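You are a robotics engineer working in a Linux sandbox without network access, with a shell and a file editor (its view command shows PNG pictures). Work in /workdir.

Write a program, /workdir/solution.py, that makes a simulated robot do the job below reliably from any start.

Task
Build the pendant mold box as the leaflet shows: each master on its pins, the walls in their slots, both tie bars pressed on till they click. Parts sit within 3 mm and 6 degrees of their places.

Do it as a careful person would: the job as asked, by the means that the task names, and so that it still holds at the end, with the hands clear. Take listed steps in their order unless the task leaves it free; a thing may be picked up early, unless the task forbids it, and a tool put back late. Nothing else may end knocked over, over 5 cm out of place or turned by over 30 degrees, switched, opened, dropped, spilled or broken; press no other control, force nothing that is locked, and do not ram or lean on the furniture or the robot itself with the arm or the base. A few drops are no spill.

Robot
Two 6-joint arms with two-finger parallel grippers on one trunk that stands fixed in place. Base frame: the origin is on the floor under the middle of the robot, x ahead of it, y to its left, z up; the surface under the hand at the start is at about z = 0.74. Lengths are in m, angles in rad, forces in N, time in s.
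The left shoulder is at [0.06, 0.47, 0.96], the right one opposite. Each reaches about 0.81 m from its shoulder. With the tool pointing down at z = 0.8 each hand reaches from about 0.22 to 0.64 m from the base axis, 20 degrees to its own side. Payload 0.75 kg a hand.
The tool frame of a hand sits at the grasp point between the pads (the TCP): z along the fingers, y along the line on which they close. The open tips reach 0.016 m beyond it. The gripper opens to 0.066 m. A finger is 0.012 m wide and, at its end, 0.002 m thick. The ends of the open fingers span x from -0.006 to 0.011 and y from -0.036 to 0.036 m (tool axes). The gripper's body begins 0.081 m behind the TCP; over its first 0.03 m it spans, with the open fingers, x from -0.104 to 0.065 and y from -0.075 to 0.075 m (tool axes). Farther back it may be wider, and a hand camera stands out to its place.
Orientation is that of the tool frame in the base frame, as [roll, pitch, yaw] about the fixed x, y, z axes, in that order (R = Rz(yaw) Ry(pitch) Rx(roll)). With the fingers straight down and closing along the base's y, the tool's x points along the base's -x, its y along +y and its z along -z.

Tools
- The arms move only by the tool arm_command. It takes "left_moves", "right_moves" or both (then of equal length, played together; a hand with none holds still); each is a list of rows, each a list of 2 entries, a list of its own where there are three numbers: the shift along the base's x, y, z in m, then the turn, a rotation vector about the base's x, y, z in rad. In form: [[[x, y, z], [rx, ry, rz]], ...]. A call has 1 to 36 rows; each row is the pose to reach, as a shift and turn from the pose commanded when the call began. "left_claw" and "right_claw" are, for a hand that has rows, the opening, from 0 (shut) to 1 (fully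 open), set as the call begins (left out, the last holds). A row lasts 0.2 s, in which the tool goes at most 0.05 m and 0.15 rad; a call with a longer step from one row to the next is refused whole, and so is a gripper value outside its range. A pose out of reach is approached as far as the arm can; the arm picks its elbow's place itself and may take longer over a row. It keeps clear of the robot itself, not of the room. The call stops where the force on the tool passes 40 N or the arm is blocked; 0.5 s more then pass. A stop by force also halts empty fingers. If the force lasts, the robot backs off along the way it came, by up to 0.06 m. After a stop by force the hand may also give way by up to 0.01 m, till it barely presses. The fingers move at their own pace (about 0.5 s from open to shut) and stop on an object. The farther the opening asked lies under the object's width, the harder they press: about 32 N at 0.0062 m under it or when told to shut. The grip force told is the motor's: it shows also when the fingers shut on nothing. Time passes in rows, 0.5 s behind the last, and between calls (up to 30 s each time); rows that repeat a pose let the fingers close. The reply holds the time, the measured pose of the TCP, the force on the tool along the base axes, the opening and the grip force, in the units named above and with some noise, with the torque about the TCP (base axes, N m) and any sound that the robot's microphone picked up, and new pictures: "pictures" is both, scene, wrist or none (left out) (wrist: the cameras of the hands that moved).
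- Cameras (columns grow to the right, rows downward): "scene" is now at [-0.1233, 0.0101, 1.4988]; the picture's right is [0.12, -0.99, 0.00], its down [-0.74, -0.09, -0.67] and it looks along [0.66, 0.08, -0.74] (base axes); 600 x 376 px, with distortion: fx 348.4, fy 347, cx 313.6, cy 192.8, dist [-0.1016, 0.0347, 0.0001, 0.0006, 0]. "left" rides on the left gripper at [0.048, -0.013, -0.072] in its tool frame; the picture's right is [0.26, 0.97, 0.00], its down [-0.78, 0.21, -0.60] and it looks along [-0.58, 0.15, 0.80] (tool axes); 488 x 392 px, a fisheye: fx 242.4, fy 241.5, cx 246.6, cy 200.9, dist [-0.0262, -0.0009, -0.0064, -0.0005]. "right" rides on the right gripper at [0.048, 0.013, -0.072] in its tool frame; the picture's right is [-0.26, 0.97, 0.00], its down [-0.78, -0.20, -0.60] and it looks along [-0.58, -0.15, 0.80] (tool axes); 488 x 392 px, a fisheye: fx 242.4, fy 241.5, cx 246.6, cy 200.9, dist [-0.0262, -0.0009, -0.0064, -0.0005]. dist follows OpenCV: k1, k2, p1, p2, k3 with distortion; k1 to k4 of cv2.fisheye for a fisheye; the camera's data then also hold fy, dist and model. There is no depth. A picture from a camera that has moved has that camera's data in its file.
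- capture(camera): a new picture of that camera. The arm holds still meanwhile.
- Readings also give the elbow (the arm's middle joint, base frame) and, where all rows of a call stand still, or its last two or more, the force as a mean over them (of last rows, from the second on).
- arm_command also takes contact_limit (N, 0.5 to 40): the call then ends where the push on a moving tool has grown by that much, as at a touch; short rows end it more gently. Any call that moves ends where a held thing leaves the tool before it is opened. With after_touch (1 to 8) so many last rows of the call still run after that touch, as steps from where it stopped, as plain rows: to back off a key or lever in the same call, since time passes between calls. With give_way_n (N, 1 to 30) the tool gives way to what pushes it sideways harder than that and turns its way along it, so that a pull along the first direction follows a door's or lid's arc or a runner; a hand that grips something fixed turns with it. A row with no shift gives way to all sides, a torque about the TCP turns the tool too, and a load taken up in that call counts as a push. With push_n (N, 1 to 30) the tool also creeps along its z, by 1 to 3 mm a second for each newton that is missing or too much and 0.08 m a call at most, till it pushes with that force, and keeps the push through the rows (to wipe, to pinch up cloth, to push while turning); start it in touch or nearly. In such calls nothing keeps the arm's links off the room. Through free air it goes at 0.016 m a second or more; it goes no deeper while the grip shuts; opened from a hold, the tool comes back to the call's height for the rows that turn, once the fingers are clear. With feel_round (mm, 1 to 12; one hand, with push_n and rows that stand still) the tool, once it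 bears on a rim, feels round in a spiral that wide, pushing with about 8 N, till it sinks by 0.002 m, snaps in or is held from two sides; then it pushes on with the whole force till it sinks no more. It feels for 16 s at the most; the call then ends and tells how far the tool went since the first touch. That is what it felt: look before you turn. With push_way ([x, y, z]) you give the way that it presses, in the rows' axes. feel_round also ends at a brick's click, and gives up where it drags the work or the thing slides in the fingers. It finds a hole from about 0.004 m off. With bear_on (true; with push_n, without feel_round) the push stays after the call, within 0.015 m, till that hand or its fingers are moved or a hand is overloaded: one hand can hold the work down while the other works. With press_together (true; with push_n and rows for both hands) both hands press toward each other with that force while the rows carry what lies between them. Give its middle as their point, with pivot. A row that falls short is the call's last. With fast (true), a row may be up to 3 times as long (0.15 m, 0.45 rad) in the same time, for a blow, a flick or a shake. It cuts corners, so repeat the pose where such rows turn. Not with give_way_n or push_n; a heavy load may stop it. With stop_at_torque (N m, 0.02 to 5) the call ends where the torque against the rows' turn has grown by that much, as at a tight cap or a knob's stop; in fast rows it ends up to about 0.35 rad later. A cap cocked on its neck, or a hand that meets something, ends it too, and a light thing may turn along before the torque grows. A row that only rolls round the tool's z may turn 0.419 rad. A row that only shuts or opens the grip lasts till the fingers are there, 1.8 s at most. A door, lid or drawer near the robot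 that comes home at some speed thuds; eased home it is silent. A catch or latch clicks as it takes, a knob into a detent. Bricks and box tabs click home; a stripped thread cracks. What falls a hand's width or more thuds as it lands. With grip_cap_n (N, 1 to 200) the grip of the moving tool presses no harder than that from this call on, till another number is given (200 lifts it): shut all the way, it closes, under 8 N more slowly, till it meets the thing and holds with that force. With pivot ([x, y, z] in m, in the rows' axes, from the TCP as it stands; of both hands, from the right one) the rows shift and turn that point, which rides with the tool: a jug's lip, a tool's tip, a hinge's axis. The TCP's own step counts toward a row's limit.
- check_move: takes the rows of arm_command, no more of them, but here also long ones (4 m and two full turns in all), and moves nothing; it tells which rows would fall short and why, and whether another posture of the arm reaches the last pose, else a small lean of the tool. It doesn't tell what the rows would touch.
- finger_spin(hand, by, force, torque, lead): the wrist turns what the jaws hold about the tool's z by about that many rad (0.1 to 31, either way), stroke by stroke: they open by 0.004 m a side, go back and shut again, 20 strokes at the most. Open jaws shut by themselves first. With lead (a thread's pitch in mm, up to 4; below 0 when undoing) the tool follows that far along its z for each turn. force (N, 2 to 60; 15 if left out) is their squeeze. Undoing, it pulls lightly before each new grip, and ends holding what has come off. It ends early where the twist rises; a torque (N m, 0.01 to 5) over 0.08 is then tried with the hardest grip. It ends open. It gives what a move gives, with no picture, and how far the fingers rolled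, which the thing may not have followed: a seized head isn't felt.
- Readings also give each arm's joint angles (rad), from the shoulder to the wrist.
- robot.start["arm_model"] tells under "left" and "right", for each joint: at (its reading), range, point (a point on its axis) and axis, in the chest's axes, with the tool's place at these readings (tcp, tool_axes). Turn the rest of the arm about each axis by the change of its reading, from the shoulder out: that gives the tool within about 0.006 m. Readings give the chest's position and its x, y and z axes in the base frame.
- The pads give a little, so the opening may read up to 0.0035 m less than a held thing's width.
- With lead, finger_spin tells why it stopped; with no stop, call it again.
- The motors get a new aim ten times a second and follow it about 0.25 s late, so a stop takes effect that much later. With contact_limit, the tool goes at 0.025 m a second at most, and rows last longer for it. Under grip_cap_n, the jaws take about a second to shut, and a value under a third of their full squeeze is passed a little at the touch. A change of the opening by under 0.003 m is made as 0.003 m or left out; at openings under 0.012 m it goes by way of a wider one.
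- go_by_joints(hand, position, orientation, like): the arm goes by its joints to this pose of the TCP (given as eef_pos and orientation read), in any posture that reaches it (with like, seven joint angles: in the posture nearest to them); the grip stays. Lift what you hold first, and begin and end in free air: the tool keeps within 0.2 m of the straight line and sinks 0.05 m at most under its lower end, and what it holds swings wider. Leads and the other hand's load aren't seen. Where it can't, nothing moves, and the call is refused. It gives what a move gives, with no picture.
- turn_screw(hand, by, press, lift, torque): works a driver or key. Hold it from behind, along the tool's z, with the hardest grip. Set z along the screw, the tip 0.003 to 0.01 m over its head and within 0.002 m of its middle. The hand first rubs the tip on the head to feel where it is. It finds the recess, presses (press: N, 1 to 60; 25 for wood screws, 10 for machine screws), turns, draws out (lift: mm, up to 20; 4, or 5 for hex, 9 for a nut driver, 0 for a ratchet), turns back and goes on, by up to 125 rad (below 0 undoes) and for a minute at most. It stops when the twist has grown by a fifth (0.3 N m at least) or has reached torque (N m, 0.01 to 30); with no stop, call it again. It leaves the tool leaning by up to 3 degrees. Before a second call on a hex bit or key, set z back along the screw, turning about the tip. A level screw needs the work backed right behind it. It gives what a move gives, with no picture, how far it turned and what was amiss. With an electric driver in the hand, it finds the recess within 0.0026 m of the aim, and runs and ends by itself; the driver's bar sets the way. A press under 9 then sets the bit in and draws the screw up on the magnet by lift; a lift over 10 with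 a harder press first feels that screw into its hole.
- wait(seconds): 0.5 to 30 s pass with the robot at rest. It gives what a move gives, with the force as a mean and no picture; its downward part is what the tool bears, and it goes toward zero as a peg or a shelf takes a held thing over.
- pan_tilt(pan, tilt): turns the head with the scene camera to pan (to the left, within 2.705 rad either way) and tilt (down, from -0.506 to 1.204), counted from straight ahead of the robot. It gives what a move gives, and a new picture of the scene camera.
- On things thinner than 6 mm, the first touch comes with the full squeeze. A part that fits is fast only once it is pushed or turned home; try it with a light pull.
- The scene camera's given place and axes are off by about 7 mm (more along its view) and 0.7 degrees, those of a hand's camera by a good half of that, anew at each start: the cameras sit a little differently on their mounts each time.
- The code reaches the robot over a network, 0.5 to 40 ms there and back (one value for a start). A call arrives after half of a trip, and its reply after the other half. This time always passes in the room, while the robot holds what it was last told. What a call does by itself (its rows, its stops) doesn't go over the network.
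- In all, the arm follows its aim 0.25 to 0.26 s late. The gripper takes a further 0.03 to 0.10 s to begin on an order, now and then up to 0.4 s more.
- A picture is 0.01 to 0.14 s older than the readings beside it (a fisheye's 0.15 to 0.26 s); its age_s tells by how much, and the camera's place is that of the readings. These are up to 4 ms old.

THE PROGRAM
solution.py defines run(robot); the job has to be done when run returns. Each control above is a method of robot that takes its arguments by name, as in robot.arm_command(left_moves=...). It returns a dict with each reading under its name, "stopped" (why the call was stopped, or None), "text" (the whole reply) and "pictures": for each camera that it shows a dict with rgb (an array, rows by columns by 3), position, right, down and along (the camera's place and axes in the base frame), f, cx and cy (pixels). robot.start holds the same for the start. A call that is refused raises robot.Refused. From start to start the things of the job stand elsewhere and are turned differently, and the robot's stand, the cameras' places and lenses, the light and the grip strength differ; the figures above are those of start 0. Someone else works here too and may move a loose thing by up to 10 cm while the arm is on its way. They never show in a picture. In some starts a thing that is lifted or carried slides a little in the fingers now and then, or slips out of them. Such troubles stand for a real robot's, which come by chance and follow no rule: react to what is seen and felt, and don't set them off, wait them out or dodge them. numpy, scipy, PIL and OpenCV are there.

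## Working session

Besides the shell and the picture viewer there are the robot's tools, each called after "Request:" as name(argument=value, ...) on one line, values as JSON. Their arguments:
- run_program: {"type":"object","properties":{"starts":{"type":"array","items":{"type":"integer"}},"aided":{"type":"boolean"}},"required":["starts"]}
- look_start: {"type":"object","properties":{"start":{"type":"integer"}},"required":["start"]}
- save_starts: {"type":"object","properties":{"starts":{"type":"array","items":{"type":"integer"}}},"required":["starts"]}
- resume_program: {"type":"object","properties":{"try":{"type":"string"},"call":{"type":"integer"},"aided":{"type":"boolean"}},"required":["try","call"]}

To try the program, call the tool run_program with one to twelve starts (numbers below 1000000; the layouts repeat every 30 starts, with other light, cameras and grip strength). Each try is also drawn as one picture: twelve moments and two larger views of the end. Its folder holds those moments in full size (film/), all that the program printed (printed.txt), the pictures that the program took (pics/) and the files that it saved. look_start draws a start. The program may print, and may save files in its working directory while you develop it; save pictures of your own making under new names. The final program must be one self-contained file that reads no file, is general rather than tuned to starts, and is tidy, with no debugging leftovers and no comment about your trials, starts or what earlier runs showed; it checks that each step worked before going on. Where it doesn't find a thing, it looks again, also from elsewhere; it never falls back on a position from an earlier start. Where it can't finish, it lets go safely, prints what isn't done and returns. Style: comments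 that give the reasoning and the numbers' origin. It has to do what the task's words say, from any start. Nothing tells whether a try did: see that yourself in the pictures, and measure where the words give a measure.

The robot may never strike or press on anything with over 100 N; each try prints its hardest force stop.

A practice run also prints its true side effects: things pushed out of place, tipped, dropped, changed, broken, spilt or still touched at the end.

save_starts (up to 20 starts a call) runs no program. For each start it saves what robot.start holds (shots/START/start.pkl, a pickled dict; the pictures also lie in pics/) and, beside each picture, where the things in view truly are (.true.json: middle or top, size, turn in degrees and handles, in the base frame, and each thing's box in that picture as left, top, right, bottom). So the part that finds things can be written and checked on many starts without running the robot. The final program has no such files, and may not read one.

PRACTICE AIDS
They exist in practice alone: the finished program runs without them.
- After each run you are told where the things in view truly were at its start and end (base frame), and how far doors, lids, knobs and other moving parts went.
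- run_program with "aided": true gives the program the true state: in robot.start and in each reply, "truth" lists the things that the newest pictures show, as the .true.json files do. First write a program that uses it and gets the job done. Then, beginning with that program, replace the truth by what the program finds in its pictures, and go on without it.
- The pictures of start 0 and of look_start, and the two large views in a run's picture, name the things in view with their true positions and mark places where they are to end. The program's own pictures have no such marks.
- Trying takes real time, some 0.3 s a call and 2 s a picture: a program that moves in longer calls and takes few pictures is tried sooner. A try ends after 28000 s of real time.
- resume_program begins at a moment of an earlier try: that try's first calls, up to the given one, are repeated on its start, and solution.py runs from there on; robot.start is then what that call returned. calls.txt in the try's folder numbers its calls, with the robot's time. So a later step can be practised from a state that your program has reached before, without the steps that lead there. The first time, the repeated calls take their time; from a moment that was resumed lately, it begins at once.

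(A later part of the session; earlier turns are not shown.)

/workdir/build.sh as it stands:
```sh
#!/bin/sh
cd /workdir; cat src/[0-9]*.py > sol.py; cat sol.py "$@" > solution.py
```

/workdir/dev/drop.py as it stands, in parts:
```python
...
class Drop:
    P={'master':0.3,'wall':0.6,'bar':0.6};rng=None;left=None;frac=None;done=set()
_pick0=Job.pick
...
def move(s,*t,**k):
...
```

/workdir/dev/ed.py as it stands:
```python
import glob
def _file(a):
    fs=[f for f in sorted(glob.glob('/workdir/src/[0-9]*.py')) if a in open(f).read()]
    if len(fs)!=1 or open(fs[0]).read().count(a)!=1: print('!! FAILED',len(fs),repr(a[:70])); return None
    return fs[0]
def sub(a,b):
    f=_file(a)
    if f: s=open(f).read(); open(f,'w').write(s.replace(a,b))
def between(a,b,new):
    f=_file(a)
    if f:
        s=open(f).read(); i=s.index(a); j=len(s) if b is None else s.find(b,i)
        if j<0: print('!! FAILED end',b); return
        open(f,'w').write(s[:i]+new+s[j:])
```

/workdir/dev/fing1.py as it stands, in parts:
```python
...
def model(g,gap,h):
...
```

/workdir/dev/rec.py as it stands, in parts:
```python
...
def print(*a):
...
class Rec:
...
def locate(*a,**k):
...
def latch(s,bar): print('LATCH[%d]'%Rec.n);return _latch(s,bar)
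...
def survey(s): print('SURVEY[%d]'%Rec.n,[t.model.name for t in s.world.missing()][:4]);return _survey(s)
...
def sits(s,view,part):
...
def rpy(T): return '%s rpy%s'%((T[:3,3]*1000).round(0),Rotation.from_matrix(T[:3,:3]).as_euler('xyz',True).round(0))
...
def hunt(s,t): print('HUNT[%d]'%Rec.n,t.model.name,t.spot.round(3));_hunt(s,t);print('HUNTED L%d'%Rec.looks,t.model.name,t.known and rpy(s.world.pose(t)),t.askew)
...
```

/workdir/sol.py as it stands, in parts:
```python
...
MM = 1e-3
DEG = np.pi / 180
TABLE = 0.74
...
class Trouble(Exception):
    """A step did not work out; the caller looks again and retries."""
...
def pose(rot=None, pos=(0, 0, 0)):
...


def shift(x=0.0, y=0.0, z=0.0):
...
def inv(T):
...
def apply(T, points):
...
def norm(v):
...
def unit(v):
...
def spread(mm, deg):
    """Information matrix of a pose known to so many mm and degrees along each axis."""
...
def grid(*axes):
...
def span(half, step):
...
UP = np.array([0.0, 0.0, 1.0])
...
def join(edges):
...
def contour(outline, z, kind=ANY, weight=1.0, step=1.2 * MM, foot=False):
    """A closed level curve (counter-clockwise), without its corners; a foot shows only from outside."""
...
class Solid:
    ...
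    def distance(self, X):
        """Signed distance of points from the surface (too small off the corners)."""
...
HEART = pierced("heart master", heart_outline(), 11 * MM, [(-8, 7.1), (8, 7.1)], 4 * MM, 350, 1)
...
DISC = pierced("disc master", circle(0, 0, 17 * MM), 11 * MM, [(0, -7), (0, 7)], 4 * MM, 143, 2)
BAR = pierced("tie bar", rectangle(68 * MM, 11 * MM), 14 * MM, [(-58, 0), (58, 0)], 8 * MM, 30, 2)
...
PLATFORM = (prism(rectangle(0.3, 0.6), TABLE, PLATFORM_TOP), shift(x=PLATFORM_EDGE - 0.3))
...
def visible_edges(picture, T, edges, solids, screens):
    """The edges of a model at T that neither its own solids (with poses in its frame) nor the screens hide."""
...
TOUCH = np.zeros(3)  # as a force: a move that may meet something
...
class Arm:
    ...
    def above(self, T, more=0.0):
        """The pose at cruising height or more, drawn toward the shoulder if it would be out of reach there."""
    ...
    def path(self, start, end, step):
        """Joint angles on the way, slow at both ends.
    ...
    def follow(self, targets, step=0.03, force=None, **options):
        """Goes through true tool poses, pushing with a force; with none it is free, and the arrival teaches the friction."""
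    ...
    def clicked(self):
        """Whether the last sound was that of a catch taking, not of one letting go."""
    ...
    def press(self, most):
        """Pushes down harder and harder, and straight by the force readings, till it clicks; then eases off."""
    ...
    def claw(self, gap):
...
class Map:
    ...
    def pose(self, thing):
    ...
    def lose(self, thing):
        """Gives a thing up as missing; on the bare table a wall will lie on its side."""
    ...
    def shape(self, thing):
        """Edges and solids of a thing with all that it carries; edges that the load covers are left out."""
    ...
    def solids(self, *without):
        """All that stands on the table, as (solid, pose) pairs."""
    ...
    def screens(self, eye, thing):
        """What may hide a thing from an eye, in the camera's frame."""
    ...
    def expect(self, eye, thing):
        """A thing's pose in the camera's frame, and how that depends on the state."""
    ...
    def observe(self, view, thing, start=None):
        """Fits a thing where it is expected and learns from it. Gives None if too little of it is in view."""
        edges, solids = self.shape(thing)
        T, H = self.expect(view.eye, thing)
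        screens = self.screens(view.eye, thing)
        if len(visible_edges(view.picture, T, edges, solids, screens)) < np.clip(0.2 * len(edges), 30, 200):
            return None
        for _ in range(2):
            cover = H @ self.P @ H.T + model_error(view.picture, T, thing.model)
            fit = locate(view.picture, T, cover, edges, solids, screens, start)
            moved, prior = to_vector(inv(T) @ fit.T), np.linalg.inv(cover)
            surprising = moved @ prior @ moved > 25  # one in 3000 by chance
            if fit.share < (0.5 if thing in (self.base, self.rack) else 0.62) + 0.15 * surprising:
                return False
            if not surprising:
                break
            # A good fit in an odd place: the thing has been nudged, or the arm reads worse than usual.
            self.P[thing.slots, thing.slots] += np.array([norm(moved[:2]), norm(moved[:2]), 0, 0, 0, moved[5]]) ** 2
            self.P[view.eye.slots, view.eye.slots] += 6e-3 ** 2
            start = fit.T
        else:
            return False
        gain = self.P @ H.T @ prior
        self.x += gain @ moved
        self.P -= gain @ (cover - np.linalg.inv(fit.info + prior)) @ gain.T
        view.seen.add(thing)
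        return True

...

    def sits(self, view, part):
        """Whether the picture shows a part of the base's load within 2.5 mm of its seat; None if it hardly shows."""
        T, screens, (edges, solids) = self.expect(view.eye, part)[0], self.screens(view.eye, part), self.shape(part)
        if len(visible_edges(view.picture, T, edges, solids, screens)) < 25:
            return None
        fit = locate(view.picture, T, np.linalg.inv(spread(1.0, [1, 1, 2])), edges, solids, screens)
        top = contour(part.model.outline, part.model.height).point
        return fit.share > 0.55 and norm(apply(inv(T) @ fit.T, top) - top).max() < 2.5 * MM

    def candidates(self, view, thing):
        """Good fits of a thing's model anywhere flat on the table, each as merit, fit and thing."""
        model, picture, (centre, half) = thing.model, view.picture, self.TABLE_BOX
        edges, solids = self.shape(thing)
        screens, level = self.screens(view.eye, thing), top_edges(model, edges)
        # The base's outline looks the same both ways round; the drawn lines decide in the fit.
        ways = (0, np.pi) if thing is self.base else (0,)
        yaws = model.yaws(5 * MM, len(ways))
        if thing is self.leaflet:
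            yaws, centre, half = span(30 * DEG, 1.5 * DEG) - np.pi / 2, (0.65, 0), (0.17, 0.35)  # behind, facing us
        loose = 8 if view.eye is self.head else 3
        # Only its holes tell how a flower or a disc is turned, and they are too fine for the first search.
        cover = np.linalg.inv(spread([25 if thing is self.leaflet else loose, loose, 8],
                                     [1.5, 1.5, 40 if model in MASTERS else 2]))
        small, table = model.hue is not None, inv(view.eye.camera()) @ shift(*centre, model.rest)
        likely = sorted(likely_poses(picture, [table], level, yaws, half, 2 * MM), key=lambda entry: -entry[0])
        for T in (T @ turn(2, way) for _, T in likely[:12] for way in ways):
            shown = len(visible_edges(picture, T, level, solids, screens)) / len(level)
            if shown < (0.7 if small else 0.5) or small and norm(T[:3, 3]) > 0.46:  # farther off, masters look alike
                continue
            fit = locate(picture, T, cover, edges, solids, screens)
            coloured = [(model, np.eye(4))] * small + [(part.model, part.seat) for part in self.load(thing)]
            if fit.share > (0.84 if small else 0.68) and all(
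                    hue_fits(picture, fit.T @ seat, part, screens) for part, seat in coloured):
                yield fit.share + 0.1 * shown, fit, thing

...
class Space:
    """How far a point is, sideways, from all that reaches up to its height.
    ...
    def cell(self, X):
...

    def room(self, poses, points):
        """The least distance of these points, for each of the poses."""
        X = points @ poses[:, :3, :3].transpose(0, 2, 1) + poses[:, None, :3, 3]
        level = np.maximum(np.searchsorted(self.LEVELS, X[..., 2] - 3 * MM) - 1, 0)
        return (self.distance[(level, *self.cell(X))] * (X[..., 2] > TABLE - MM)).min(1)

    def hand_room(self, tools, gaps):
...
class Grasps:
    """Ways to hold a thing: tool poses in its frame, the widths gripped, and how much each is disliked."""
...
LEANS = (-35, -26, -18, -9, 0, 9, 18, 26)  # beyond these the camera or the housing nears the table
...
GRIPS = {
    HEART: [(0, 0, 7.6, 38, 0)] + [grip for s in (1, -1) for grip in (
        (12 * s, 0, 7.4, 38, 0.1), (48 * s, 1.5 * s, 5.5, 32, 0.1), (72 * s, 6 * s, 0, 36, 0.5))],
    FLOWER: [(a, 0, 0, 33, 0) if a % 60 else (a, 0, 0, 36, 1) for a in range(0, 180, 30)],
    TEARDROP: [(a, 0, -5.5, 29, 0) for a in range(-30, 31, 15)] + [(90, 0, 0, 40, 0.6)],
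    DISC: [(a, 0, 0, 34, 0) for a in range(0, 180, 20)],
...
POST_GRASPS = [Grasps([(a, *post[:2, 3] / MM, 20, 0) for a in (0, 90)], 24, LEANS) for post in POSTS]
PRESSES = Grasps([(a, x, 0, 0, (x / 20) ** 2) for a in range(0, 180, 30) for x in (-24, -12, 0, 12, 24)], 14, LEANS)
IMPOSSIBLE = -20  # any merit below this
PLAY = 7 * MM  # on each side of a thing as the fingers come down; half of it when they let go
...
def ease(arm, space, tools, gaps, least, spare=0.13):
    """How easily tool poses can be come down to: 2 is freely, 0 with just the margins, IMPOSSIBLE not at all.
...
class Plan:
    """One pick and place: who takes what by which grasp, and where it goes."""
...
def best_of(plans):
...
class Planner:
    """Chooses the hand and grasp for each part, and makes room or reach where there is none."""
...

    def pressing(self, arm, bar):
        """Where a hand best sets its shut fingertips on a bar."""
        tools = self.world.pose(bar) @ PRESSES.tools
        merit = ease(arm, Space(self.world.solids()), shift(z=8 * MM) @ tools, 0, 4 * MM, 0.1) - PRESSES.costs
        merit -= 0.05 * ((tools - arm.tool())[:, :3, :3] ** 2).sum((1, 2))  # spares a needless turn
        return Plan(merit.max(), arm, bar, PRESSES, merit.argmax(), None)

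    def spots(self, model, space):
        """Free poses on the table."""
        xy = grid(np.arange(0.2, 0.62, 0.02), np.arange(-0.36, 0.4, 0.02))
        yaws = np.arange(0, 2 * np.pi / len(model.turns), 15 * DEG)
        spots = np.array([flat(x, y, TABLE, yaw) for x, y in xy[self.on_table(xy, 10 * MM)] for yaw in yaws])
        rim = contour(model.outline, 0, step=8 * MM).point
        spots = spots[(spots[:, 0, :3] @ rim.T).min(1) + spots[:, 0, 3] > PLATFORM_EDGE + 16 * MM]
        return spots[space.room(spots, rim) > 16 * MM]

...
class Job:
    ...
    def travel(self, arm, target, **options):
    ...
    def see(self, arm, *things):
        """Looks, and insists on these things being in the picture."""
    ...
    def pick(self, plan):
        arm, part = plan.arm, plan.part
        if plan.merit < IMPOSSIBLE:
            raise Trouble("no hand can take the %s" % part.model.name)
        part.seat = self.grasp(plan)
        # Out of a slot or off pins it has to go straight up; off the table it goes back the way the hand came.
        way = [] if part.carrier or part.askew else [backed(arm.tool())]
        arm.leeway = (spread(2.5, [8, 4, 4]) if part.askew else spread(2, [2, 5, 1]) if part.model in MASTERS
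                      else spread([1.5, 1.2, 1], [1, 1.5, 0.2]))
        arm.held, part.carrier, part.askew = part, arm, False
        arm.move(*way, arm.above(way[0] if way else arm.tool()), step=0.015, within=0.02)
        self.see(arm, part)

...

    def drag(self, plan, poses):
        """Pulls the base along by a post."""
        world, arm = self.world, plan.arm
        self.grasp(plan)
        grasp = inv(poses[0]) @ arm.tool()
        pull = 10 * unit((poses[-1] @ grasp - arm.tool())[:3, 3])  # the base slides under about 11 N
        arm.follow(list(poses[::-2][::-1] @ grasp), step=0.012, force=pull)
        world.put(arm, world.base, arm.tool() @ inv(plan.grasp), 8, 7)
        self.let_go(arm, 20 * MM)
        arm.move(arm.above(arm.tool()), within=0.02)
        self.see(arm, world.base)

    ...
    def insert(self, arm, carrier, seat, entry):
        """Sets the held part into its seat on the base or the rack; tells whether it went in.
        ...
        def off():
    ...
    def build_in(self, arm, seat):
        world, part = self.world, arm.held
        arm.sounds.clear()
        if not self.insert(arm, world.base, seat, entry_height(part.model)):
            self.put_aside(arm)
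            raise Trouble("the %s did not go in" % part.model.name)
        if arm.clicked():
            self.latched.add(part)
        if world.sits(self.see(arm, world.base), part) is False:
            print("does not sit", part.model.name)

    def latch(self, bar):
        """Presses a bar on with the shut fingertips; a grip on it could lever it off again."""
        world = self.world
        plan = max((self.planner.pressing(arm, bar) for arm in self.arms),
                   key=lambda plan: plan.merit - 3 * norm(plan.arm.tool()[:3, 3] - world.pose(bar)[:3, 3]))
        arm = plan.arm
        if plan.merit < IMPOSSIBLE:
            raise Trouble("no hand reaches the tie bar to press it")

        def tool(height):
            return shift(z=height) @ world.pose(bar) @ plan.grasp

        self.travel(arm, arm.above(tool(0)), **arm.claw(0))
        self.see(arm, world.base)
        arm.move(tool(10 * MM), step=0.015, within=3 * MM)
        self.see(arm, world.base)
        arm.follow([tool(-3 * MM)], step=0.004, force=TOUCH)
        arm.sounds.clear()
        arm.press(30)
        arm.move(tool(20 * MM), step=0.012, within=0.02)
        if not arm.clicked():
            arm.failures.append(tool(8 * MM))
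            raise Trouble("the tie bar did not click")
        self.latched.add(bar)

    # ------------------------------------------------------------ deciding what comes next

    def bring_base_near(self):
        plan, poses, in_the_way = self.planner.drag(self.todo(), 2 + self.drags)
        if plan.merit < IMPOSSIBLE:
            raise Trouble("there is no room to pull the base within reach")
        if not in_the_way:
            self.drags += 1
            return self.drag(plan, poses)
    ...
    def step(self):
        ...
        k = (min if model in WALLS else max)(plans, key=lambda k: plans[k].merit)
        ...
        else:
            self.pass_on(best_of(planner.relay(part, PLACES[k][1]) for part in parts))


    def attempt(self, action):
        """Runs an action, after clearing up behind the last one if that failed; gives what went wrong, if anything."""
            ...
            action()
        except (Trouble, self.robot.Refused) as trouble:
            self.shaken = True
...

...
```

```bash
cd /workdir; for s in 2 11 16 9; do echo == $s; grep -E "^(DROP|STRAY|HUNTED|SALVAGE|HANDOVER|TROUBLE|SET_DOWN|DELIVER)" runs/023_start$s/log.txt | cut -c1-150; done
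```

```text
== 2
SET_DOWN[25] left teardrop master
DROP[97] L24 heart master [400.  70. 853.] rpy[  0.  -0. 137.]
TROUBLE[99] the left arm was stopped on its way
STRAY L26 4s heart master [409.  81. 758.] rpy[ -3.  -1. 128.] 
HUNTED L27 heart master [409.  81. 757.] rpy[ -3.  -1. 128.] True
SALVAGE[106] left heart master at [0.409 0.081] merit 0.9 lean 9 width 38
SET_DOWN[114] left heart master
DROP[227] L60 long wall [432. 222. 837.] rpy[  -1.    2. -134.]
TROUBLE[229] the left arm was stopped on its way
HUNTED L62 fallen long wall [455. 212. 740.] rpy[ 0.  0. 30.] False
SALVAGE[235] left fallen long wall at [0.455 0.212] merit 2.7 lean 9 width 45
TROUBLE[240] the fallen long wall was not where it was expected
STRAY L65 16s fallen long wall [454. 211. 748.] rpy[-3. 10. 28.] 
HUNTED L66 fallen long wall [454. 213. 751.] rpy[-3.  9. 29.] True
SALVAGE[248] left fallen long wall at [0.454 0.213] merit 3.0 lean 18 width 45
DELIVER[257] left fallen long wall
SET_DOWN[258] left fallen long wall
SALVAGE[267] right fallen long wall at [ 0.341 -0.02 ] merit 5.3 lean 0 width 45
DELIVER[276] right fallen long wall
HANDOVER[277] L76 right merit 10.2 [401. -77. 941.] rpy[ 135.   -1. -165.] grip [22.  0. 19.] [-24.   0.  35.]
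DELIVER[292] left long wall
DROP[359] L96 short wall [604. 344. 787.] rpy[ -0.  -0. -73.]
TROUBLE[361] the left arm was stopped on its way
STRAY L98 14s short wall [603. 343. 747.] rpy[  1.  -0. -72.] 
HUNTED L99 short wall [603. 344. 748.] rpy[  1.  -0. -73.] True
SALVAGE[371] left short wall at [0.603 0.344] merit 2.0 lean 0 width 5
DELIVER[384] left short wall
DROP[428] L113 short wall [335. 161. 803.] rpy[ 0. -0. 48.]
TROUBLE[430] the left arm was stopped on its way
STRAY L115 12s short wall [355. 152. 745.] rpy[-21.  12.  43.] 
STRAY L116 10s short wall [335. 160. 756.] rpy[  -0.   -0. -132.] 
HUNTED L117 short wall [335. 160. 755.] rpy[   0.    0. -132.] True
SALVAGE[444] left short wall at [0.335 0.16 ] merit 2.0 lean 0 width 5
TROUBLE[449] the fallen short wall was not where it was expected
STRAY L120 11s short wall [335. 160. 756.] rpy[  -0.   -0. -132.] 
HUNTED L121 short wall [335. 160. 755.] rpy[   0.   -0. -132.] True
SALVAGE[458] left short wall at [0.335 0.16 ] merit 2.0 lean 0 width 5
== 11
TROUBLE[138] the teardrop master was not where it was expected
HUNTED L42 teardrop master [ 597. -160.  740.] rpy[ 0.  0. 51.] False
TROUBLE[150] the right arm was stopped on its way
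SET_DOWN[164] right teardrop master
DROP[250] L73 long wall [471.  25. 804.] rpy[-0.  0. 86.]
TROUBLE[252] the left arm was stopped on its way
DELIVER[254] left long wall
DROP[286] L81 long wall [379. 218. 835.] rpy[ -0.  -0. -68.]
TROUBLE[288] the left arm was stopped on its way
STRAY L83 21s fallen long wall none 
STRAY L84 15s long wall [374. 223. 753.] rpy[ 11. -12. 109.] 
HUNTED L85 long wall [373. 220. 751.] rpy[ 13.  -7. 111.] True
SALVAGE[298] left long wall at [0.373 0.22 ] merit 2.0 lean 0 width 5
DELIVER[309] left long wall
DROP[340] L96 short wall [422. 238. 836.] rpy[ -0.   0. -68.]
TROUBLE[342] the left arm was stopped on its way
STRAY L98 14s short wall [423. 227. 731.] rpy[  5.  -1. 111.] 
STRAY L99 12s short wall [429. 249. 738.] rpy[  4.  -5. 116.] 
STRAY L100 13s short wall [421. 237. 747.] rpy[ 10.  -2. 111.] 
HUNTED L101 short wall [422. 237. 746.] rpy[  9.  -1. 112.] True
SALVAGE[357] left short wall at [0.422 0.237] merit 1.3 lean 7 width 5
DELIVER[366] left short wall
TROUBLE[372] the short wall has swung in the fingers
DELIVER[374] left short wall
DROP[438] L123 short wall [362. 148. 837.] rpy[  -1.   -2. -123.]
TROUBLE[440] the left arm was stopped on its way
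STRAY L125 17s fallen short wall [322. 138. 759.] rpy[36.  2. 33.] 
HUNTED L126 fallen short wall [324. 140. 756.] rpy[37.  1. 33.] True
SALVAGE[451] right fallen short wall at [0.324 0.14 ] merit 4.0 lean 17 width 45
TROUBLE[464] the fingers missed the fallen short wall
== 16
SET_DOWN[54] left heart master
DROP[123] L37 teardrop master [347.  75. 868.] rpy[   0.   -0. -165.]
TROUBLE[125] the right arm was stopped on its way
STRAY L39 3s teardrop master [344.  75. 758.] rpy[   1.   -2. -166.] 
HUNTED L40 teardrop master [346.  75. 756.] rpy[   0.   -1. -165.] True
SALVAGE[133] left teardrop master at [0.346 0.075] merit -0.7 lean 9 width 29
SET_DOWN[143] left teardrop master
DROP[198] L58 long wall [346.  18. 804.] rpy[-0. -0. -0.]
TROUBLE[200] the left arm was stopped on its way
DELIVER[202] left long wall
DROP[271] L76 short wall [271.  75. 835.] rpy[-0. -0. 90.]
TROUBLE[273] the left arm was stopped on its way
STRAY L78 13s fallen short wall none 
STRAY L79 11s short wall [413. 122. 778.] rpy[18. -0. 95.] 
STRAY L80 12s short wall [315. 153. 767.] rpy[13. 14. 95.] 
STRAY L81 12s short wall [348.  13. 768.] rpy[-19. -24.   7.] 
STRAY L82 10s fallen short wall none 
STRAY L83 9s fallen short wall none 
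HUNTED L83 fallen short wall False True
TROUBLE[329] the fallen short wall was not found
STRAY L96 10s fallen short wall none 
STRAY L97 12s fallen short wall none 
STRAY L98 10s fallen short wall none LOST short sh0.60 m0 d[ 0.5 -0.8 -0.9 -1.   0.5  0.1]
STRAY L99 11s short wall [322.  24. 813.] rpy[-29.  17.  -7.] 
STRAY L100 9s short wall [312. 120. 820.] rpy[29. -1. -1.] 
STRAY L101 10s short wall [347.  18. 794.] rpy[-23. -32.  10.] 
HUNTED L101 short wall [347.  18. 794.] rpy[-23. -32.  10.] True
SALVAGE[346] right short wall at [0.347 0.018] merit 1.8 lean 7 width 5
TROUBLE[351] the fallen short wall has been moved
STRAY L103 9s fallen short wall none 
STRAY L104 13s fallen short wall none 
STRAY L105 10s short wall [324. 124. 772.] rpy[ -3.   9. 176.] 
HUNTED L106 short wall [340. 128. 763.] rpy[ -2.  12. 175.] True
SALVAGE[363] left short wall at [0.34  0.128] merit 1.5 lean 9 width 5
TROUBLE[365] the fallen short wall has been moved
== 9
DROP[88] L26 disc master [345.  -6. 872.] rpy[ 0.  1. 25.]
TROUBLE[90] the right arm was stopped on its way
SET_DOWN[130] right teardrop master
TROUBLE[200] the long wall has swung in the fingers
DELIVER[202] left long wall
DROP[245] L69 long wall [372. 141. 837.] rpy[  -0.   -0. -165.]
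TROUBLE[247] the left arm was stopped on its way
SALVAGE[250] left fallen long wall at [0.381 0.22 ] merit 2.6 lean 9 width 45
DELIVER[259] left fallen long wall
SET_DOWN[260] left fallen long wall
SALVAGE[268] right fallen long wall at [ 0.324 -0.101] merit 5.3 lean 0 width 45
DELIVER[277] right fallen long wall
HANDOVER[278] L80 right merit 10.3 [399. -76. 940.] rpy[ 135.   -1. -165.] grip [-25.   0.  17.] [24. -0. 35.]
TROUBLE[283] the long wall did not show in the other hand
DELIVER[285] right fallen long wall
HANDOVER[286] L83 right merit 10.2 [405. -22. 938.] rpy[ 125.   -1. -150.] grip [-25.  -0.  17.] [24. -0. 35.]
DELIVER[303] left long wall
DROP[334] L96 short wall [415. 290. 839.] rpy[  -2.    2. -113.]
TROUBLE[336] the left arm was stopped on its way
STRAY L98 13s fallen short wall [376. 228. 759.] rpy[-44.  -4.  98.] 
HUNTED L99 fallen short wall [376. 228. 759.] rpy[-43.  -4.  98.] True
SALVAGE[344] left fallen short wall at [0.376 0.228] merit 1.6 lean 20 width 45
TROUBLE[352] the fingers missed the fallen short wall
SALVAGE[354] left fallen short wall at [0.376 0.228] merit 1.1 lean 14 width 45
TROUBLE[356] the fallen short wall has been moved
HUNTED L103 fallen short wall [378. 220. 740.] rpy[ 0.  0. 98.] False
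SALVAGE[363] left fallen short wall at [0.378 0.22 ] merit 2.9 lean 9 width 45
DELIVER[373] left fallen short wall
SET_DOWN[374] left fallen short wall
SALVAGE[385] right fallen short wall at [ 0.343 -0.062] merit 5.4 lean 0 width 45
TROUBLE[391] the fallen short wall was not where it was expected
HUNTED L113 fallen short wall [343. -63. 740.] rpy[  0.   0. 163.] False
SALVAGE[396] right fallen short wall at [ 0.343 -0.063] merit 5.4 lean 9 width 45
DELIVER[408] right fallen short wall
HANDOVER[409] L117 right merit 7.9 [288. -77. 939.] rpy[-124.    5.   22.] grip [16.  0. 18.] [-22.   0.  35.]
DELIVER[427] left short wall
DROP[462] L130 short wall [349. 179. 836.] rpy[  -4.    4. -179.]
TROUBLE[464] the left arm was stopped on its way
SALVAGE[467] right fallen short wall at [0.339 0.182] merit -96.6 lean 0 width 45
TROUBLE[467] no hand can take the fallen short wall
SALVAGE[468] right fallen short wall at [0.339 0.182] merit -96.6 lean 0 width 45
TROUBLE[468] no hand can take the fallen short wall
SALVAGE[469] right fallen short wall at [0.339 0.182] merit -96.6 lean 0 width 45
TROUBLE[469] no hand can take the fallen short wall
SALVAGE[470] right fallen short wall at [0.339 0.182] merit -96.6 lean 0 width 45
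TROUBLE[470] no hand can take the fallen short wall
```

```bash
cd /workdir && for d in runs/01[3-9]_* runs/02[01]_*; do [ -f $d/log.txt ] && grep -B6 "left the tool" $d/log.txt | grep -E "^(PICK|INSERT|SET_DOWN)|left the tool|hover|down" | tail -2 | cut -c1-110 | sed "s|^|${d#runs/} |"; done; ls runs | grep -E "^(01[3-9]|02[01])" | wc -l; sed -n '/^DROP\[428/,$p' runs/023_start2/log.txt | cut -c1-170 | head -40
```

```text
014_start16 INSERT[20] right flower master merit 3.9 lean 9 slack 0.89
014_start16    [21] heard: thud / stopped in row 15 (right hand): the held thing left the tool; the commanded pose is now 
018_start4 PICK[433] left tie bar at [ 0.402 -0.039] merit 3.3 lean 18 width 22
018_start4    [445] stopped in row 8 (left hand): the held thing left the tool; the commanded pose is now the measured on
019_start13 PICK[367] left tie bar at [ 0.299 -0.042] merit 3.5 lean 0 width 22
019_start13    [377] stopped in row 8 (left hand): the held thing left the tool; the commanded pose is now the measured on
019_start18 PICK[13] right flower master at [ 0.464 -0.28 ] merit 3.7 lean 18 width 33
019_start18    [21] stopped in row 12 (right hand): the held thing left the tool; the commanded pose is now the measured o
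020_start23 INSERT[160] left long wall
020_start23    [163] stopped in row 3 (left hand): the held thing left the tool; the commanded pose is now the measured on
020_start27 SET_DOWN[125] right teardrop master
020_start27    [126] heard: thud / stopped in row 11 (right hand): the held thing left the tool; the commanded pose is now
021_start106 INSERT[73] left heart master
021_start106    [78] stopped in row 1 (left hand): the held thing left the tool; the commanded pose is now the measured one
021_start27 PICK[379] left tie bar at [0.249 0.074] merit 2.4 lean 9 width 22
021_start27    [389] heard: thud / stopped in row 12 (left hand): the held thing left the tool; the commanded pose is now 
51
DROP[428] L113 short wall [335. 161. 803.] rpy[ 0. -0. 48.]
TROUBLE[430] the left arm was stopped on its way
  L114[434] l 0.6s seen:ba | 
HUNT[434] fallen short wall [0.334 0.16 ]
  L115[438] r 1.1s seen:ba | 
STRAY L115 12s short wall [355. 152. 745.] rpy[-21.  12.  43.] 
  L116[442] l 1.6s seen:ba | LOST short sh0.65 m83 d[-37.7  -4.4  28.5   4.1  -1.4   4.3]
STRAY L116 10s short wall [335. 160. 756.] rpy[  -0.   -0. -132.] 
  L117[444] l 0.8s seen:ba,ra,sh | 
HUNTED L117 short wall [335. 160. 755.] rpy[   0.    0. -132.] True
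SALVAGE[444] left short wall at [0.335 0.16 ] merit 2.0 lean 0 width 5
  L118[447] l 0.7s seen:ba,sh | 
  L119[449] l 1.6s seen:ba | LOST short sh0.48 m2 d[ 0.1 -0.4  0.1  0.3  0.1  0.3]
TROUBLE[449] the fallen short wall was not where it was expected
HUNT[451] fallen short wall [0.334 0.16 ]
  L120[455] r 1.1s seen:ba | 
STRAY L120 11s short wall [335. 160. 756.] rpy[  -0.   -0. -132.] 
  L121[458] l 0.8s seen:ba,sh | 
HUNTED L121 short wall [335. 160. 755.] rpy[   0.   -0. -132.] True
SALVAGE[458] left short wall at [0.335 0.16 ] merit 2.0 lean 0 width 5
  L122[460] l 0.8s seen:ba,sh | 
  L123[464] l 0.7s seen:ba,sh | 
  L124[468] l 0.5s seen:ba,sh | held short sh0.97 d[ 0.5 -0.3 -0.9 -0.4  0.2 -0.2] | base sh0.77 m4 d[-2.  -0.2 -0.7 -0.2  0.6  0. ]
Traceback (most recent call last):
  File "solution.py", line 2247, in run
    try: _run(Proxy(robot))
         ~~~~^^^^^^^^^^^^^^
  File "solution.py", line 2108, in run
    trouble = job.attempt(job.step) or trouble
              ~~~~~~~~~~~^^^^^^^^^^
  File "solution.py", line 2287, in attempt
    if sum('not found' in t for t in Drop.tr)>=2 or time.time()-Drop.t0>1000 or len(Drop.tr)>3 and len(set(Drop.tr[-4:]))==1: raise Abort(str(r))
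                                                                                                                              ^^^^^^^^^^^^^^^^^^^
<run_path>.Abort: None
```

```bash
cd /workdir && grep -h "^  sits" runs/02[0-3]_*/log.txt | awk '{print $2,$3}' | sort | uniq -c; grep "^  sits False" runs/02[0-3]_*/log.txt | cut -c6-130; grep -h "^  sits True" runs/02[0-3]_*/log.txt | grep -o "sh0\.[0-9]\|sh1" | sort | uniq -c
```

```text
      1 False disc
      1 False heart
      1 False long
      1 False short
      5 False tie
     27 True disc
     29 True flowe
     27 True heart
     48 True long
     37 True short
     28 True teard
     29 True tie
020_start22/log.txt:  sits False heart n108 sh0.81 m6 d[ 0.1 -0.6 -1.9 -0.1  0.5 -2.2]
020_start27/log.txt:  sits False long  n99 sh0.82 m8 d[ 1.7 -0.5  1.7  0.  -1.6 -0.1]
020_start29/log.txt:  sits False disc  n114 sh0.96 m6 d[ 0.8 -1.2 -2.   0.1  0.3 -0.3]
020_start29/log.txt:  sits False tie b n293 sh0.83 m5 d[-0.5  0.6  1.1  0.2 -1.8 -0.3]
020_start36/log.txt:  sits False tie b n244 sh0.94 m5 d[ 1.  -0.5 -1.4 -0.3 -1.4 -0.1]
021_start101/log.txt:  sits False tie b sh0.86 m7 d[ 1.  -0.4  1.9  0.3  1.5 -0. ]
021_start102/log.txt:  sits False tie b sh0.86 m4 d[0.7 0.  0.9 0.2 1.7 0.2]
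021_start107/log.txt:  sits False tie b sh0.90 m10 d[ 0.1  0.6  2.3  1.9  0.4 -0.2]
023_start2/log.txt:  sits False short sh0.89 m11 d[ 0.3 -0.3  2.4  0.9 -2.  -0.2]
      2 sh0.5
     12 sh0.6
     38 sh0.7
    101 sh0.8
     67 sh0.9
      5 sh1
```

```bash
cd /workdir && python - <<'E'
import sys; sys.path.insert(0,'dev')
from ed import *
sub('''    def room(self, poses, points):
        """The least distance of these points, for each of the poses."""
        X = points @ poses[:, :3, :3].transpose(0, 2, 1) + poses[:, None, :3, 3]
        level = np.maximum(np.searchsorted(self.LEVELS, X[..., 2] - 3 * MM) - 1, 0)
        return (self.distance[(level, *self.cell(X))] * (X[..., 2] > TABLE - MM)).min(1)
''','''    def distances(self, poses, points):
        X = points @ poses[:, :3, :3].transpose(0, 2, 1) + poses[:, None, :3, 3]
        level = np.maximum(np.searchsorted(self.LEVELS, X[..., 2] - 3 * MM) - 1, 0)
        return self.distance[(level, *self.cell(X))] * (X[..., 2] > TABLE - MM)

    def room(self, poses, points):
        """The least distance of these points, for each of the poses."""
        return self.distances(poses, points).min(1)
''')
sub('''PRESSES = Grasps([(a, x, 0, 0, (x / 20) ** 2) for a in range(0, 180, 30) for x in (-24, -12, 0, 12, 24)], 14, LEANS)
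''','''# Where the shut fingertips can be set on top of a part.
PRESSES = {model: Grasps([(a, x * model.radius / MM, 0, 0, 12 * x ** 2) for a, x in grid(range(0, 180, 30), span(0.34, 0.17))],
                         model.height / MM, LEANS) for model in GRIPS}
''')
between('''    def pressing(self, arm, bar):''','''    def spots(self, model, space):''','''    def pressing(self, part, goal):
        """The best way to set the shut fingertips on a part, and to follow it to a goal."""
        here, presses, space, plans = self.world.pose(part), PRESSES[part.model], Space(self.world.solids(part)), []
        for arm in self.arms:
            merit = np.minimum(*(ease(arm, space, shift(z=8 * MM) @ T @ presses.tools, 0, 4 * MM, 0.1) for T in (here, goal)))
            way = here @ presses.tools - arm.tool()
            merit -= presses.costs + 0.05 * (way[:, :3, :3] ** 2).sum((1, 2)) + 3 * norm(way[:, :3, 3])
            plans.append(Plan(merit.max(), arm, part, presses, merit.argmax(), goal))
        return best_of(plans)

    def way_out(self, part):
        """The pose with the most room round it that a part can be slid to in a straight line."""
        here, space, options = self.world.pose(part), Space(self.world.solids(part) + [PLATFORM]), []
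        rim = contour(part.model.outline * 0.95, part.model.height, step=5 * MM).point
        for angle in np.arange(0, 360, 15) * DEG:
            poses = np.array([shift(d * np.cos(angle), d * np.sin(angle)) for d in np.arange(0, 0.09, 0.005)]) @ here
            room = np.minimum(space.distances(poses, rim), 0.03)
            touching = (room == 0).sum(1)
            # Where both hands reach well is the better side to go.
            merit = room.mean(1) - 0.05 * norm(poses[:, :2, 3] - (0.33, 0)) - 0.06 * norm((poses - here)[:, :2, 3])
            options += zip(merit - (np.maximum.accumulate(touching) > touching[0]), poses)
        return max(options, key=lambda option: option[0])[1]

''')
between('''    def latch(self, bar):''','''    # ------------------------------------------------------------ deciding what comes next''','''    def latch(self, bar):
        """Presses a bar on with the shut fingertips; a grip on it could lever it off again."""
        plan = self.planner.pressing(bar, self.world.pose(bar))
        arm, tool = plan.arm, self.touch(plan)
        arm.sounds.clear()
        arm.press(30)
        arm.move(shift(z=23 * MM) @ tool, step=0.012, within=0.02)
        if not arm.clicked():
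            arm.failures.append(tool)
            raise Trouble("the tie bar did not click")
        self.latched.add(bar)

''')
sub('''    def drag(self, plan, poses):
        """Pulls the base along by a post."""''','''    def touch(self, plan):
        """Sets the shut fingertips on top of a part, by sight; gives the hand's aim, a little below that."""
        world, arm, part = self.world, plan.arm, plan.part
        if plan.merit < IMPOSSIBLE:
            raise Trouble("no hand reaches the %s" % part.model.name)

        def tool(height):
            return shift(z=height) @ world.pose(part) @ plan.grasp

        self.travel(arm, arm.above(tool(0)), **arm.claw(0))
        self.see(arm, part.carrier or part)
        arm.move(tool(10 * MM), step=0.015, within=3 * MM)
        self.see(arm, part.carrier or part)
        arm.follow([tool(-3 * MM)], step=0.004, force=TOUCH)
        return tool(-3 * MM)

    def draw_out(self, part):
        """Slides a part out of a corner with the fingertips, which hold on it better than it does on the table."""
        plan = self.planner.pressing(part, self.planner.way_out(part))
        arm, way, tool = plan.arm, (plan.goal - self.world.pose(part))[:3, 3], self.touch(plan)
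        arm.follow([shift(*way) @ tool], step=0.008, force=2 * unit(way) - 4 * UP)
        self.world.lose(part)  # how far it came along, and how it turned, has to be seen
        part.spot = plan.goal[:2, 3]
        arm.move(arm.above(arm.tool()), step=0.015, within=0.02)

    def drag(self, plan, poses):
        """Pulls the base along by a post."""''')
sub('''        if plan.merit < IMPOSSIBLE:
            raise Trouble("no hand can take the %s" % part.model.name)
''','''        if plan.merit < IMPOSSIBLE:
            if part.carrier is None:
                self.draw_out(part)
            raise Trouble("the fingers had no room round the %s" % part.kind.name)
''')
sub('''        if world.sits(self.see(arm, world.base), part) is False:
            print("does not sit", part.model.name)
''','''        for _ in range(2):
            if world.sits(self.see(arm, world.base), part):
                return
            arm.move(arm.above(arm.tool()), within=0.02)
        world.lose(part)
        self.latched.discard(part)
        raise Trouble("the %s does not sit in its place" % part.kind.name)
''')
between('''    def sits(self, view, part):''','''    def candidates(self, view, thing):''','''    def sits(self, view, part):
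        """Whether the picture agrees with a part being in its seat; on top of pins or pegs it would be 7 mm off."""
        T, screens, (edges, solids) = self.expect(view.eye, part)[0], self.screens(view.eye, part), self.shape(part)
        if len(visible_edges(view.picture, T, edges, solids, screens)) < 25:
            return True
        fit = locate(view.picture, T, np.linalg.inv(spread(1.0, [1, 1, 2])), edges, solids, screens)
        top = contour(part.model.outline, part.model.height).point
        return fit.share > 0.5 and norm(apply(inv(T) @ fit.T, top) - top).max() < 4.5 * MM

''')
sub('''        except (Trouble, self.robot.Refused) as trouble:''','''        except (Trouble, self.robot.Refused, ValueError) as trouble:  # the last: a search had nothing to choose from''')
sub('''PLACES[k][1]) for part in parts))


    def attempt''','''PLACES[k][1]) for part in parts))

    def attempt''')
E
cat > dev/slide.py <<'E'


# ======== development harness: slides a few parts
def _run(robot):
    job=Job(robot);job.survey();w=job.world;job.planner=Planner(w)
    for part in [t for t in w.things if t.kind in (BAR,HEART,DISC)]:
        here=w.pose(part);ang=np.arctan2(-here[1,3],.33-here[0,3])
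        best=job.planner.way_out(part);print('SLIDE',part.model.name,rpy(here),'->',rpy(best))
        r=job.attempt(lambda:job.draw_out(part));print('  force',job.arms[0].force,job.arms[1].force)
        if not part.known: job.attempt(lambda:job.hunt(part))
E
sed -i 's/time.time()-Drop.t0>1000/time.time()-Drop.t0>1800/' dev/drop.py
cat >> dev/rec.py <<'E'
_do=Job.draw_out
def draw_out(s,part): print('DRAWOUT[%d]'%Rec.n,part.model.name,rpy(s.world.pose(part)));_do(s,part);print('DRAWN',part.spot.round(3))
Job.draw_out=draw_out
_att=Job.attempt
def attempt(s,a):
    r=_att(s,a)
    if r is not None and not isinstance(r,Trouble): print('TROUBLE-X',repr(r),''.join(traceback.format_tb(r.__traceback__)[-3:]))
    return r
Job.attempt=attempt
E
./build.sh dev/rec.py dev/slide.py; python -c "import sol"
```

```text
(no output)
```

Request:
run_program(starts=[9,16])

```text
start 9: the program ran to its end; ended at 162 s after 58 calls; force stops 0; side effects: none; picture: runs/024_start9/film.png
truly, at the start (base frame, m): mold box base middle [0.387, 0.086, 0.776], turned -166.0 degrees; heart master middle [0.267, -0.055, 0.746], turned -94.0 degrees; flower master middle [0.346, -0.054, 0.745], turned 142.0 degrees; teardrop master middle [0.443, -0.093, 0.746], turned 140.0 degrees; disc master middle [0.341, -0.122, 0.746], turned -146.0 degrees; long mold wall middle [0.33, 0.283, 0.77], turned -62.0 degrees; short mold wall middle [0.374, 0.306, 0.77], turned -62.0 degrees; long mold wall middle [0.418, 0.329, 0.77], turned -62.0 degrees; short mold wall middle [0.463, 0.353, 0.77], turned -62.0 degrees; tie bar middle [0.403, -0.202, 0.747], turned 5.0 degrees; tie bar middle [0.515, -0.146, 0.747], turned 170.0 degrees; wall rack middle [0.396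, 0.318, 0.749], turned -62.0 degrees; pendant mold box leaflet middle [0.69, -0.004, 0.873], turned -90.0 degrees
truly, at the end (base frame, m): mold box base middle [0.387, 0.086, 0.776], turned -166.0 degrees; heart master middle [0.267, -0.055, 0.746], turned -94.0 degrees; flower master middle [0.346, -0.054, 0.745], turned 142.0 degrees; teardrop master middle [0.443, -0.093, 0.746], turned 140.0 degrees; disc master middle [0.342, -0.12, 0.746], turned -146.0 degrees; long mold wall middle [0.33, 0.283, 0.77], turned -62.0 degrees; short mold wall middle [0.374, 0.306, 0.77], turned -62.0 degrees; long mold wall middle [0.418, 0.329, 0.77], turned -62.0 degrees; short mold wall middle [0.463, 0.353, 0.77], turned -62.0 degrees; tie bar middle [0.404, -0.202, 0.747], turned 5.0 degrees; tie bar middle [0.515, -0.146, 0.747], turned 171.0 degrees; wall rack middle [0.396, 0.318, 0.749], turned -62.0 degrees; pendant mold box leaflet middle [0.69, -0.004, 0.873], turned -90.0 degrees
END placed 0 latched 0 calls 58 looks 17 real 161s cpu 29s

start 16: the program ran to its end; ended at 173 s after 65 calls; force stops 0; side effects: none; picture: runs/024_start16/film.png
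truly, at the start (base frame, m): mold box base middle [0.347, 0.072, 0.776], turned 179.0 degrees; heart master middle [0.197, 0.178, 0.746], turned 90.0 degrees; flower master middle [0.383, -0.166, 0.746], turned 161.0 degrees; teardrop master middle [0.232, -0.053, 0.746], turned -110.0 degrees; disc master middle [0.246, -0.167, 0.746], turned 56.0 degrees; long mold wall middle [0.309, 0.238, 0.77], turned -87.0 degrees; short mold wall middle [0.359, 0.241, 0.77], turned -87.0 degrees; long mold wall middle [0.409, 0.243, 0.77], turned -87.0 degrees; short mold wall middle [0.459, 0.246, 0.77], turned -87.0 degrees; tie bar middle [0.493, -0.195, 0.747], turned -149.0 degrees; tie bar middle [0.506, 0.09, 0.747], turned -150.0 degrees; wall rack middle [0.384, 0.242, 0.749], turned -87.0 degrees; pendant mold box leaflet middle [0.71, 0.041, 0.873], turned -85.0 degrees
truly, at the end (base frame, m): mold box base middle [0.347, 0.072, 0.776], turned 179.0 degrees; heart master middle [0.217, 0.17, 0.746], turned 90.0 degrees; flower master middle [0.383, -0.166, 0.746], turned 161.0 degrees; teardrop master middle [0.232, -0.053, 0.746], turned -110.0 degrees; disc master middle [0.245, -0.166, 0.746], turned 56.0 degrees; long mold wall middle [0.309, 0.238, 0.77], turned -87.0 degrees; short mold wall middle [0.359, 0.241, 0.77], turned -87.0 degrees; long mold wall middle [0.409, 0.243, 0.77], turned -87.0 degrees; short mold wall middle [0.459, 0.246, 0.77], turned -87.0 degrees; tie bar middle [0.494, -0.194, 0.747], turned -149.0 degrees; tie bar middle [0.507, 0.09, 0.747], turned -150.0 degrees; wall rack middle [0.384, 0.242, 0.749], turned -87.0 degrees; pendant mold box leaflet middle [0.71, 0.041, 0.873], turned -85.0 degrees
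END placed 0 latched 0 calls 65 looks 18 real 180s cpu 39s
```

```bash
cd /workdir && grep -hE "^(SLIDE|HUNTED|TROUBLE|  force)" runs/024_*/log.txt | cut -c1-130
```

```text
SLIDE heart master [195. 179. 740.] rpy[ 0.  0. 90.] -> [219. 172. 740.] rpy[ 0.  0. 90.]
  force [ 0.2 -0.8 -0.7] [-0.4  0.   0.6]
HUNTED L9 heart master [217. 170. 740.] rpy[ 0.  0. 90.] False
SLIDE disc master [ 245. -169.  740.] rpy[ 0.  0. 56.] -> [ 245. -169.  740.] rpy[ 0.  0. 56.]
  force [0.  0.6 0.5] [ 2.2  1.  -0.5]
HUNTED L12 disc master [ 245. -166.  740.] rpy[ 0.  0. 55.] False
SLIDE tie bar [506.  90. 740.] rpy[  0.   0. 120.] -> [506.  90. 740.] rpy[  0.   0. 120.]
  force [ 1.3 -1.3 -1.6] [ 0.1 -0.3 -1.2]
HUNTED L15 tie bar [506.  91. 740.] rpy[  0.   0. 121.] False
SLIDE tie bar [ 494. -196.  740.] rpy[  0.   0. 121.] -> [ 494. -196.  740.] rpy[  0.   0. 121.]
  force [-0.9  0.7  0.2] [ 2.4  2.  -1.7]
HUNTED L18 tie bar [ 496. -194.  740.] rpy[  0.   0. 121.] False
SLIDE heart master [262. -53. 740.] rpy[  0.   0. -93.] -> [262. -53. 740.] rpy[  0.   0. -93.]
  force [ 0.2 -0.6  0.2] [ 0.9  1.6 -0.3]
HUNTED L8 heart master [264. -52. 740.] rpy[  0.   0. -93.] False
SLIDE disc master [ 339. -118.  740.] rpy[ 0.  0. 33.] -> [ 339. -118.  740.] rpy[ 0.  0. 33.]
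  force [-0.7  0.3 -1.6] [ 1.6  2.  -0.4]
HUNTED L11 disc master [ 340. -117.  740.] rpy[ 0.  0. 34.] False
SLIDE tie bar [ 514. -141.  740.] rpy[ 0.  0. 81.] -> [ 514. -141.  740.] rpy[ 0.  0. 81.]
  force [-0.1  0.1 -1.1] [ 0.1  0.5 -0.9]
HUNTED L14 tie bar [ 514. -142.  740.] rpy[ 0.  0. 81.] False
SLIDE tie bar [ 403. -199.  740.] rpy[ 0.  0. 96.] -> [ 403. -199.  740.] rpy[ 0.  0. 96.]
  force [-0.1  0.1 -1.1] [0.9 1.4 0.4]
HUNTED L17 tie bar [ 403. -199.  740.] rpy[ 0.  0. 96.] False
```

```bash
cd /workdir && python - <<'E'
import sys; sys.path.insert(0,'dev')
from ed import *
sub('''- 0.06 * norm((poses - here)[:, :2, 3])''','''- 0.03 * norm((poses - here)[:, :2, 3])''')
E
sed -i "s/P={'master':0.3,'wall':0.6,'bar':0.6}/P={'master':0.25,'wall':0.0,'bar':1.0}/" dev/drop.py; ./build.sh dev/rec.py dev/drop.py
```

```text
(no output)
```

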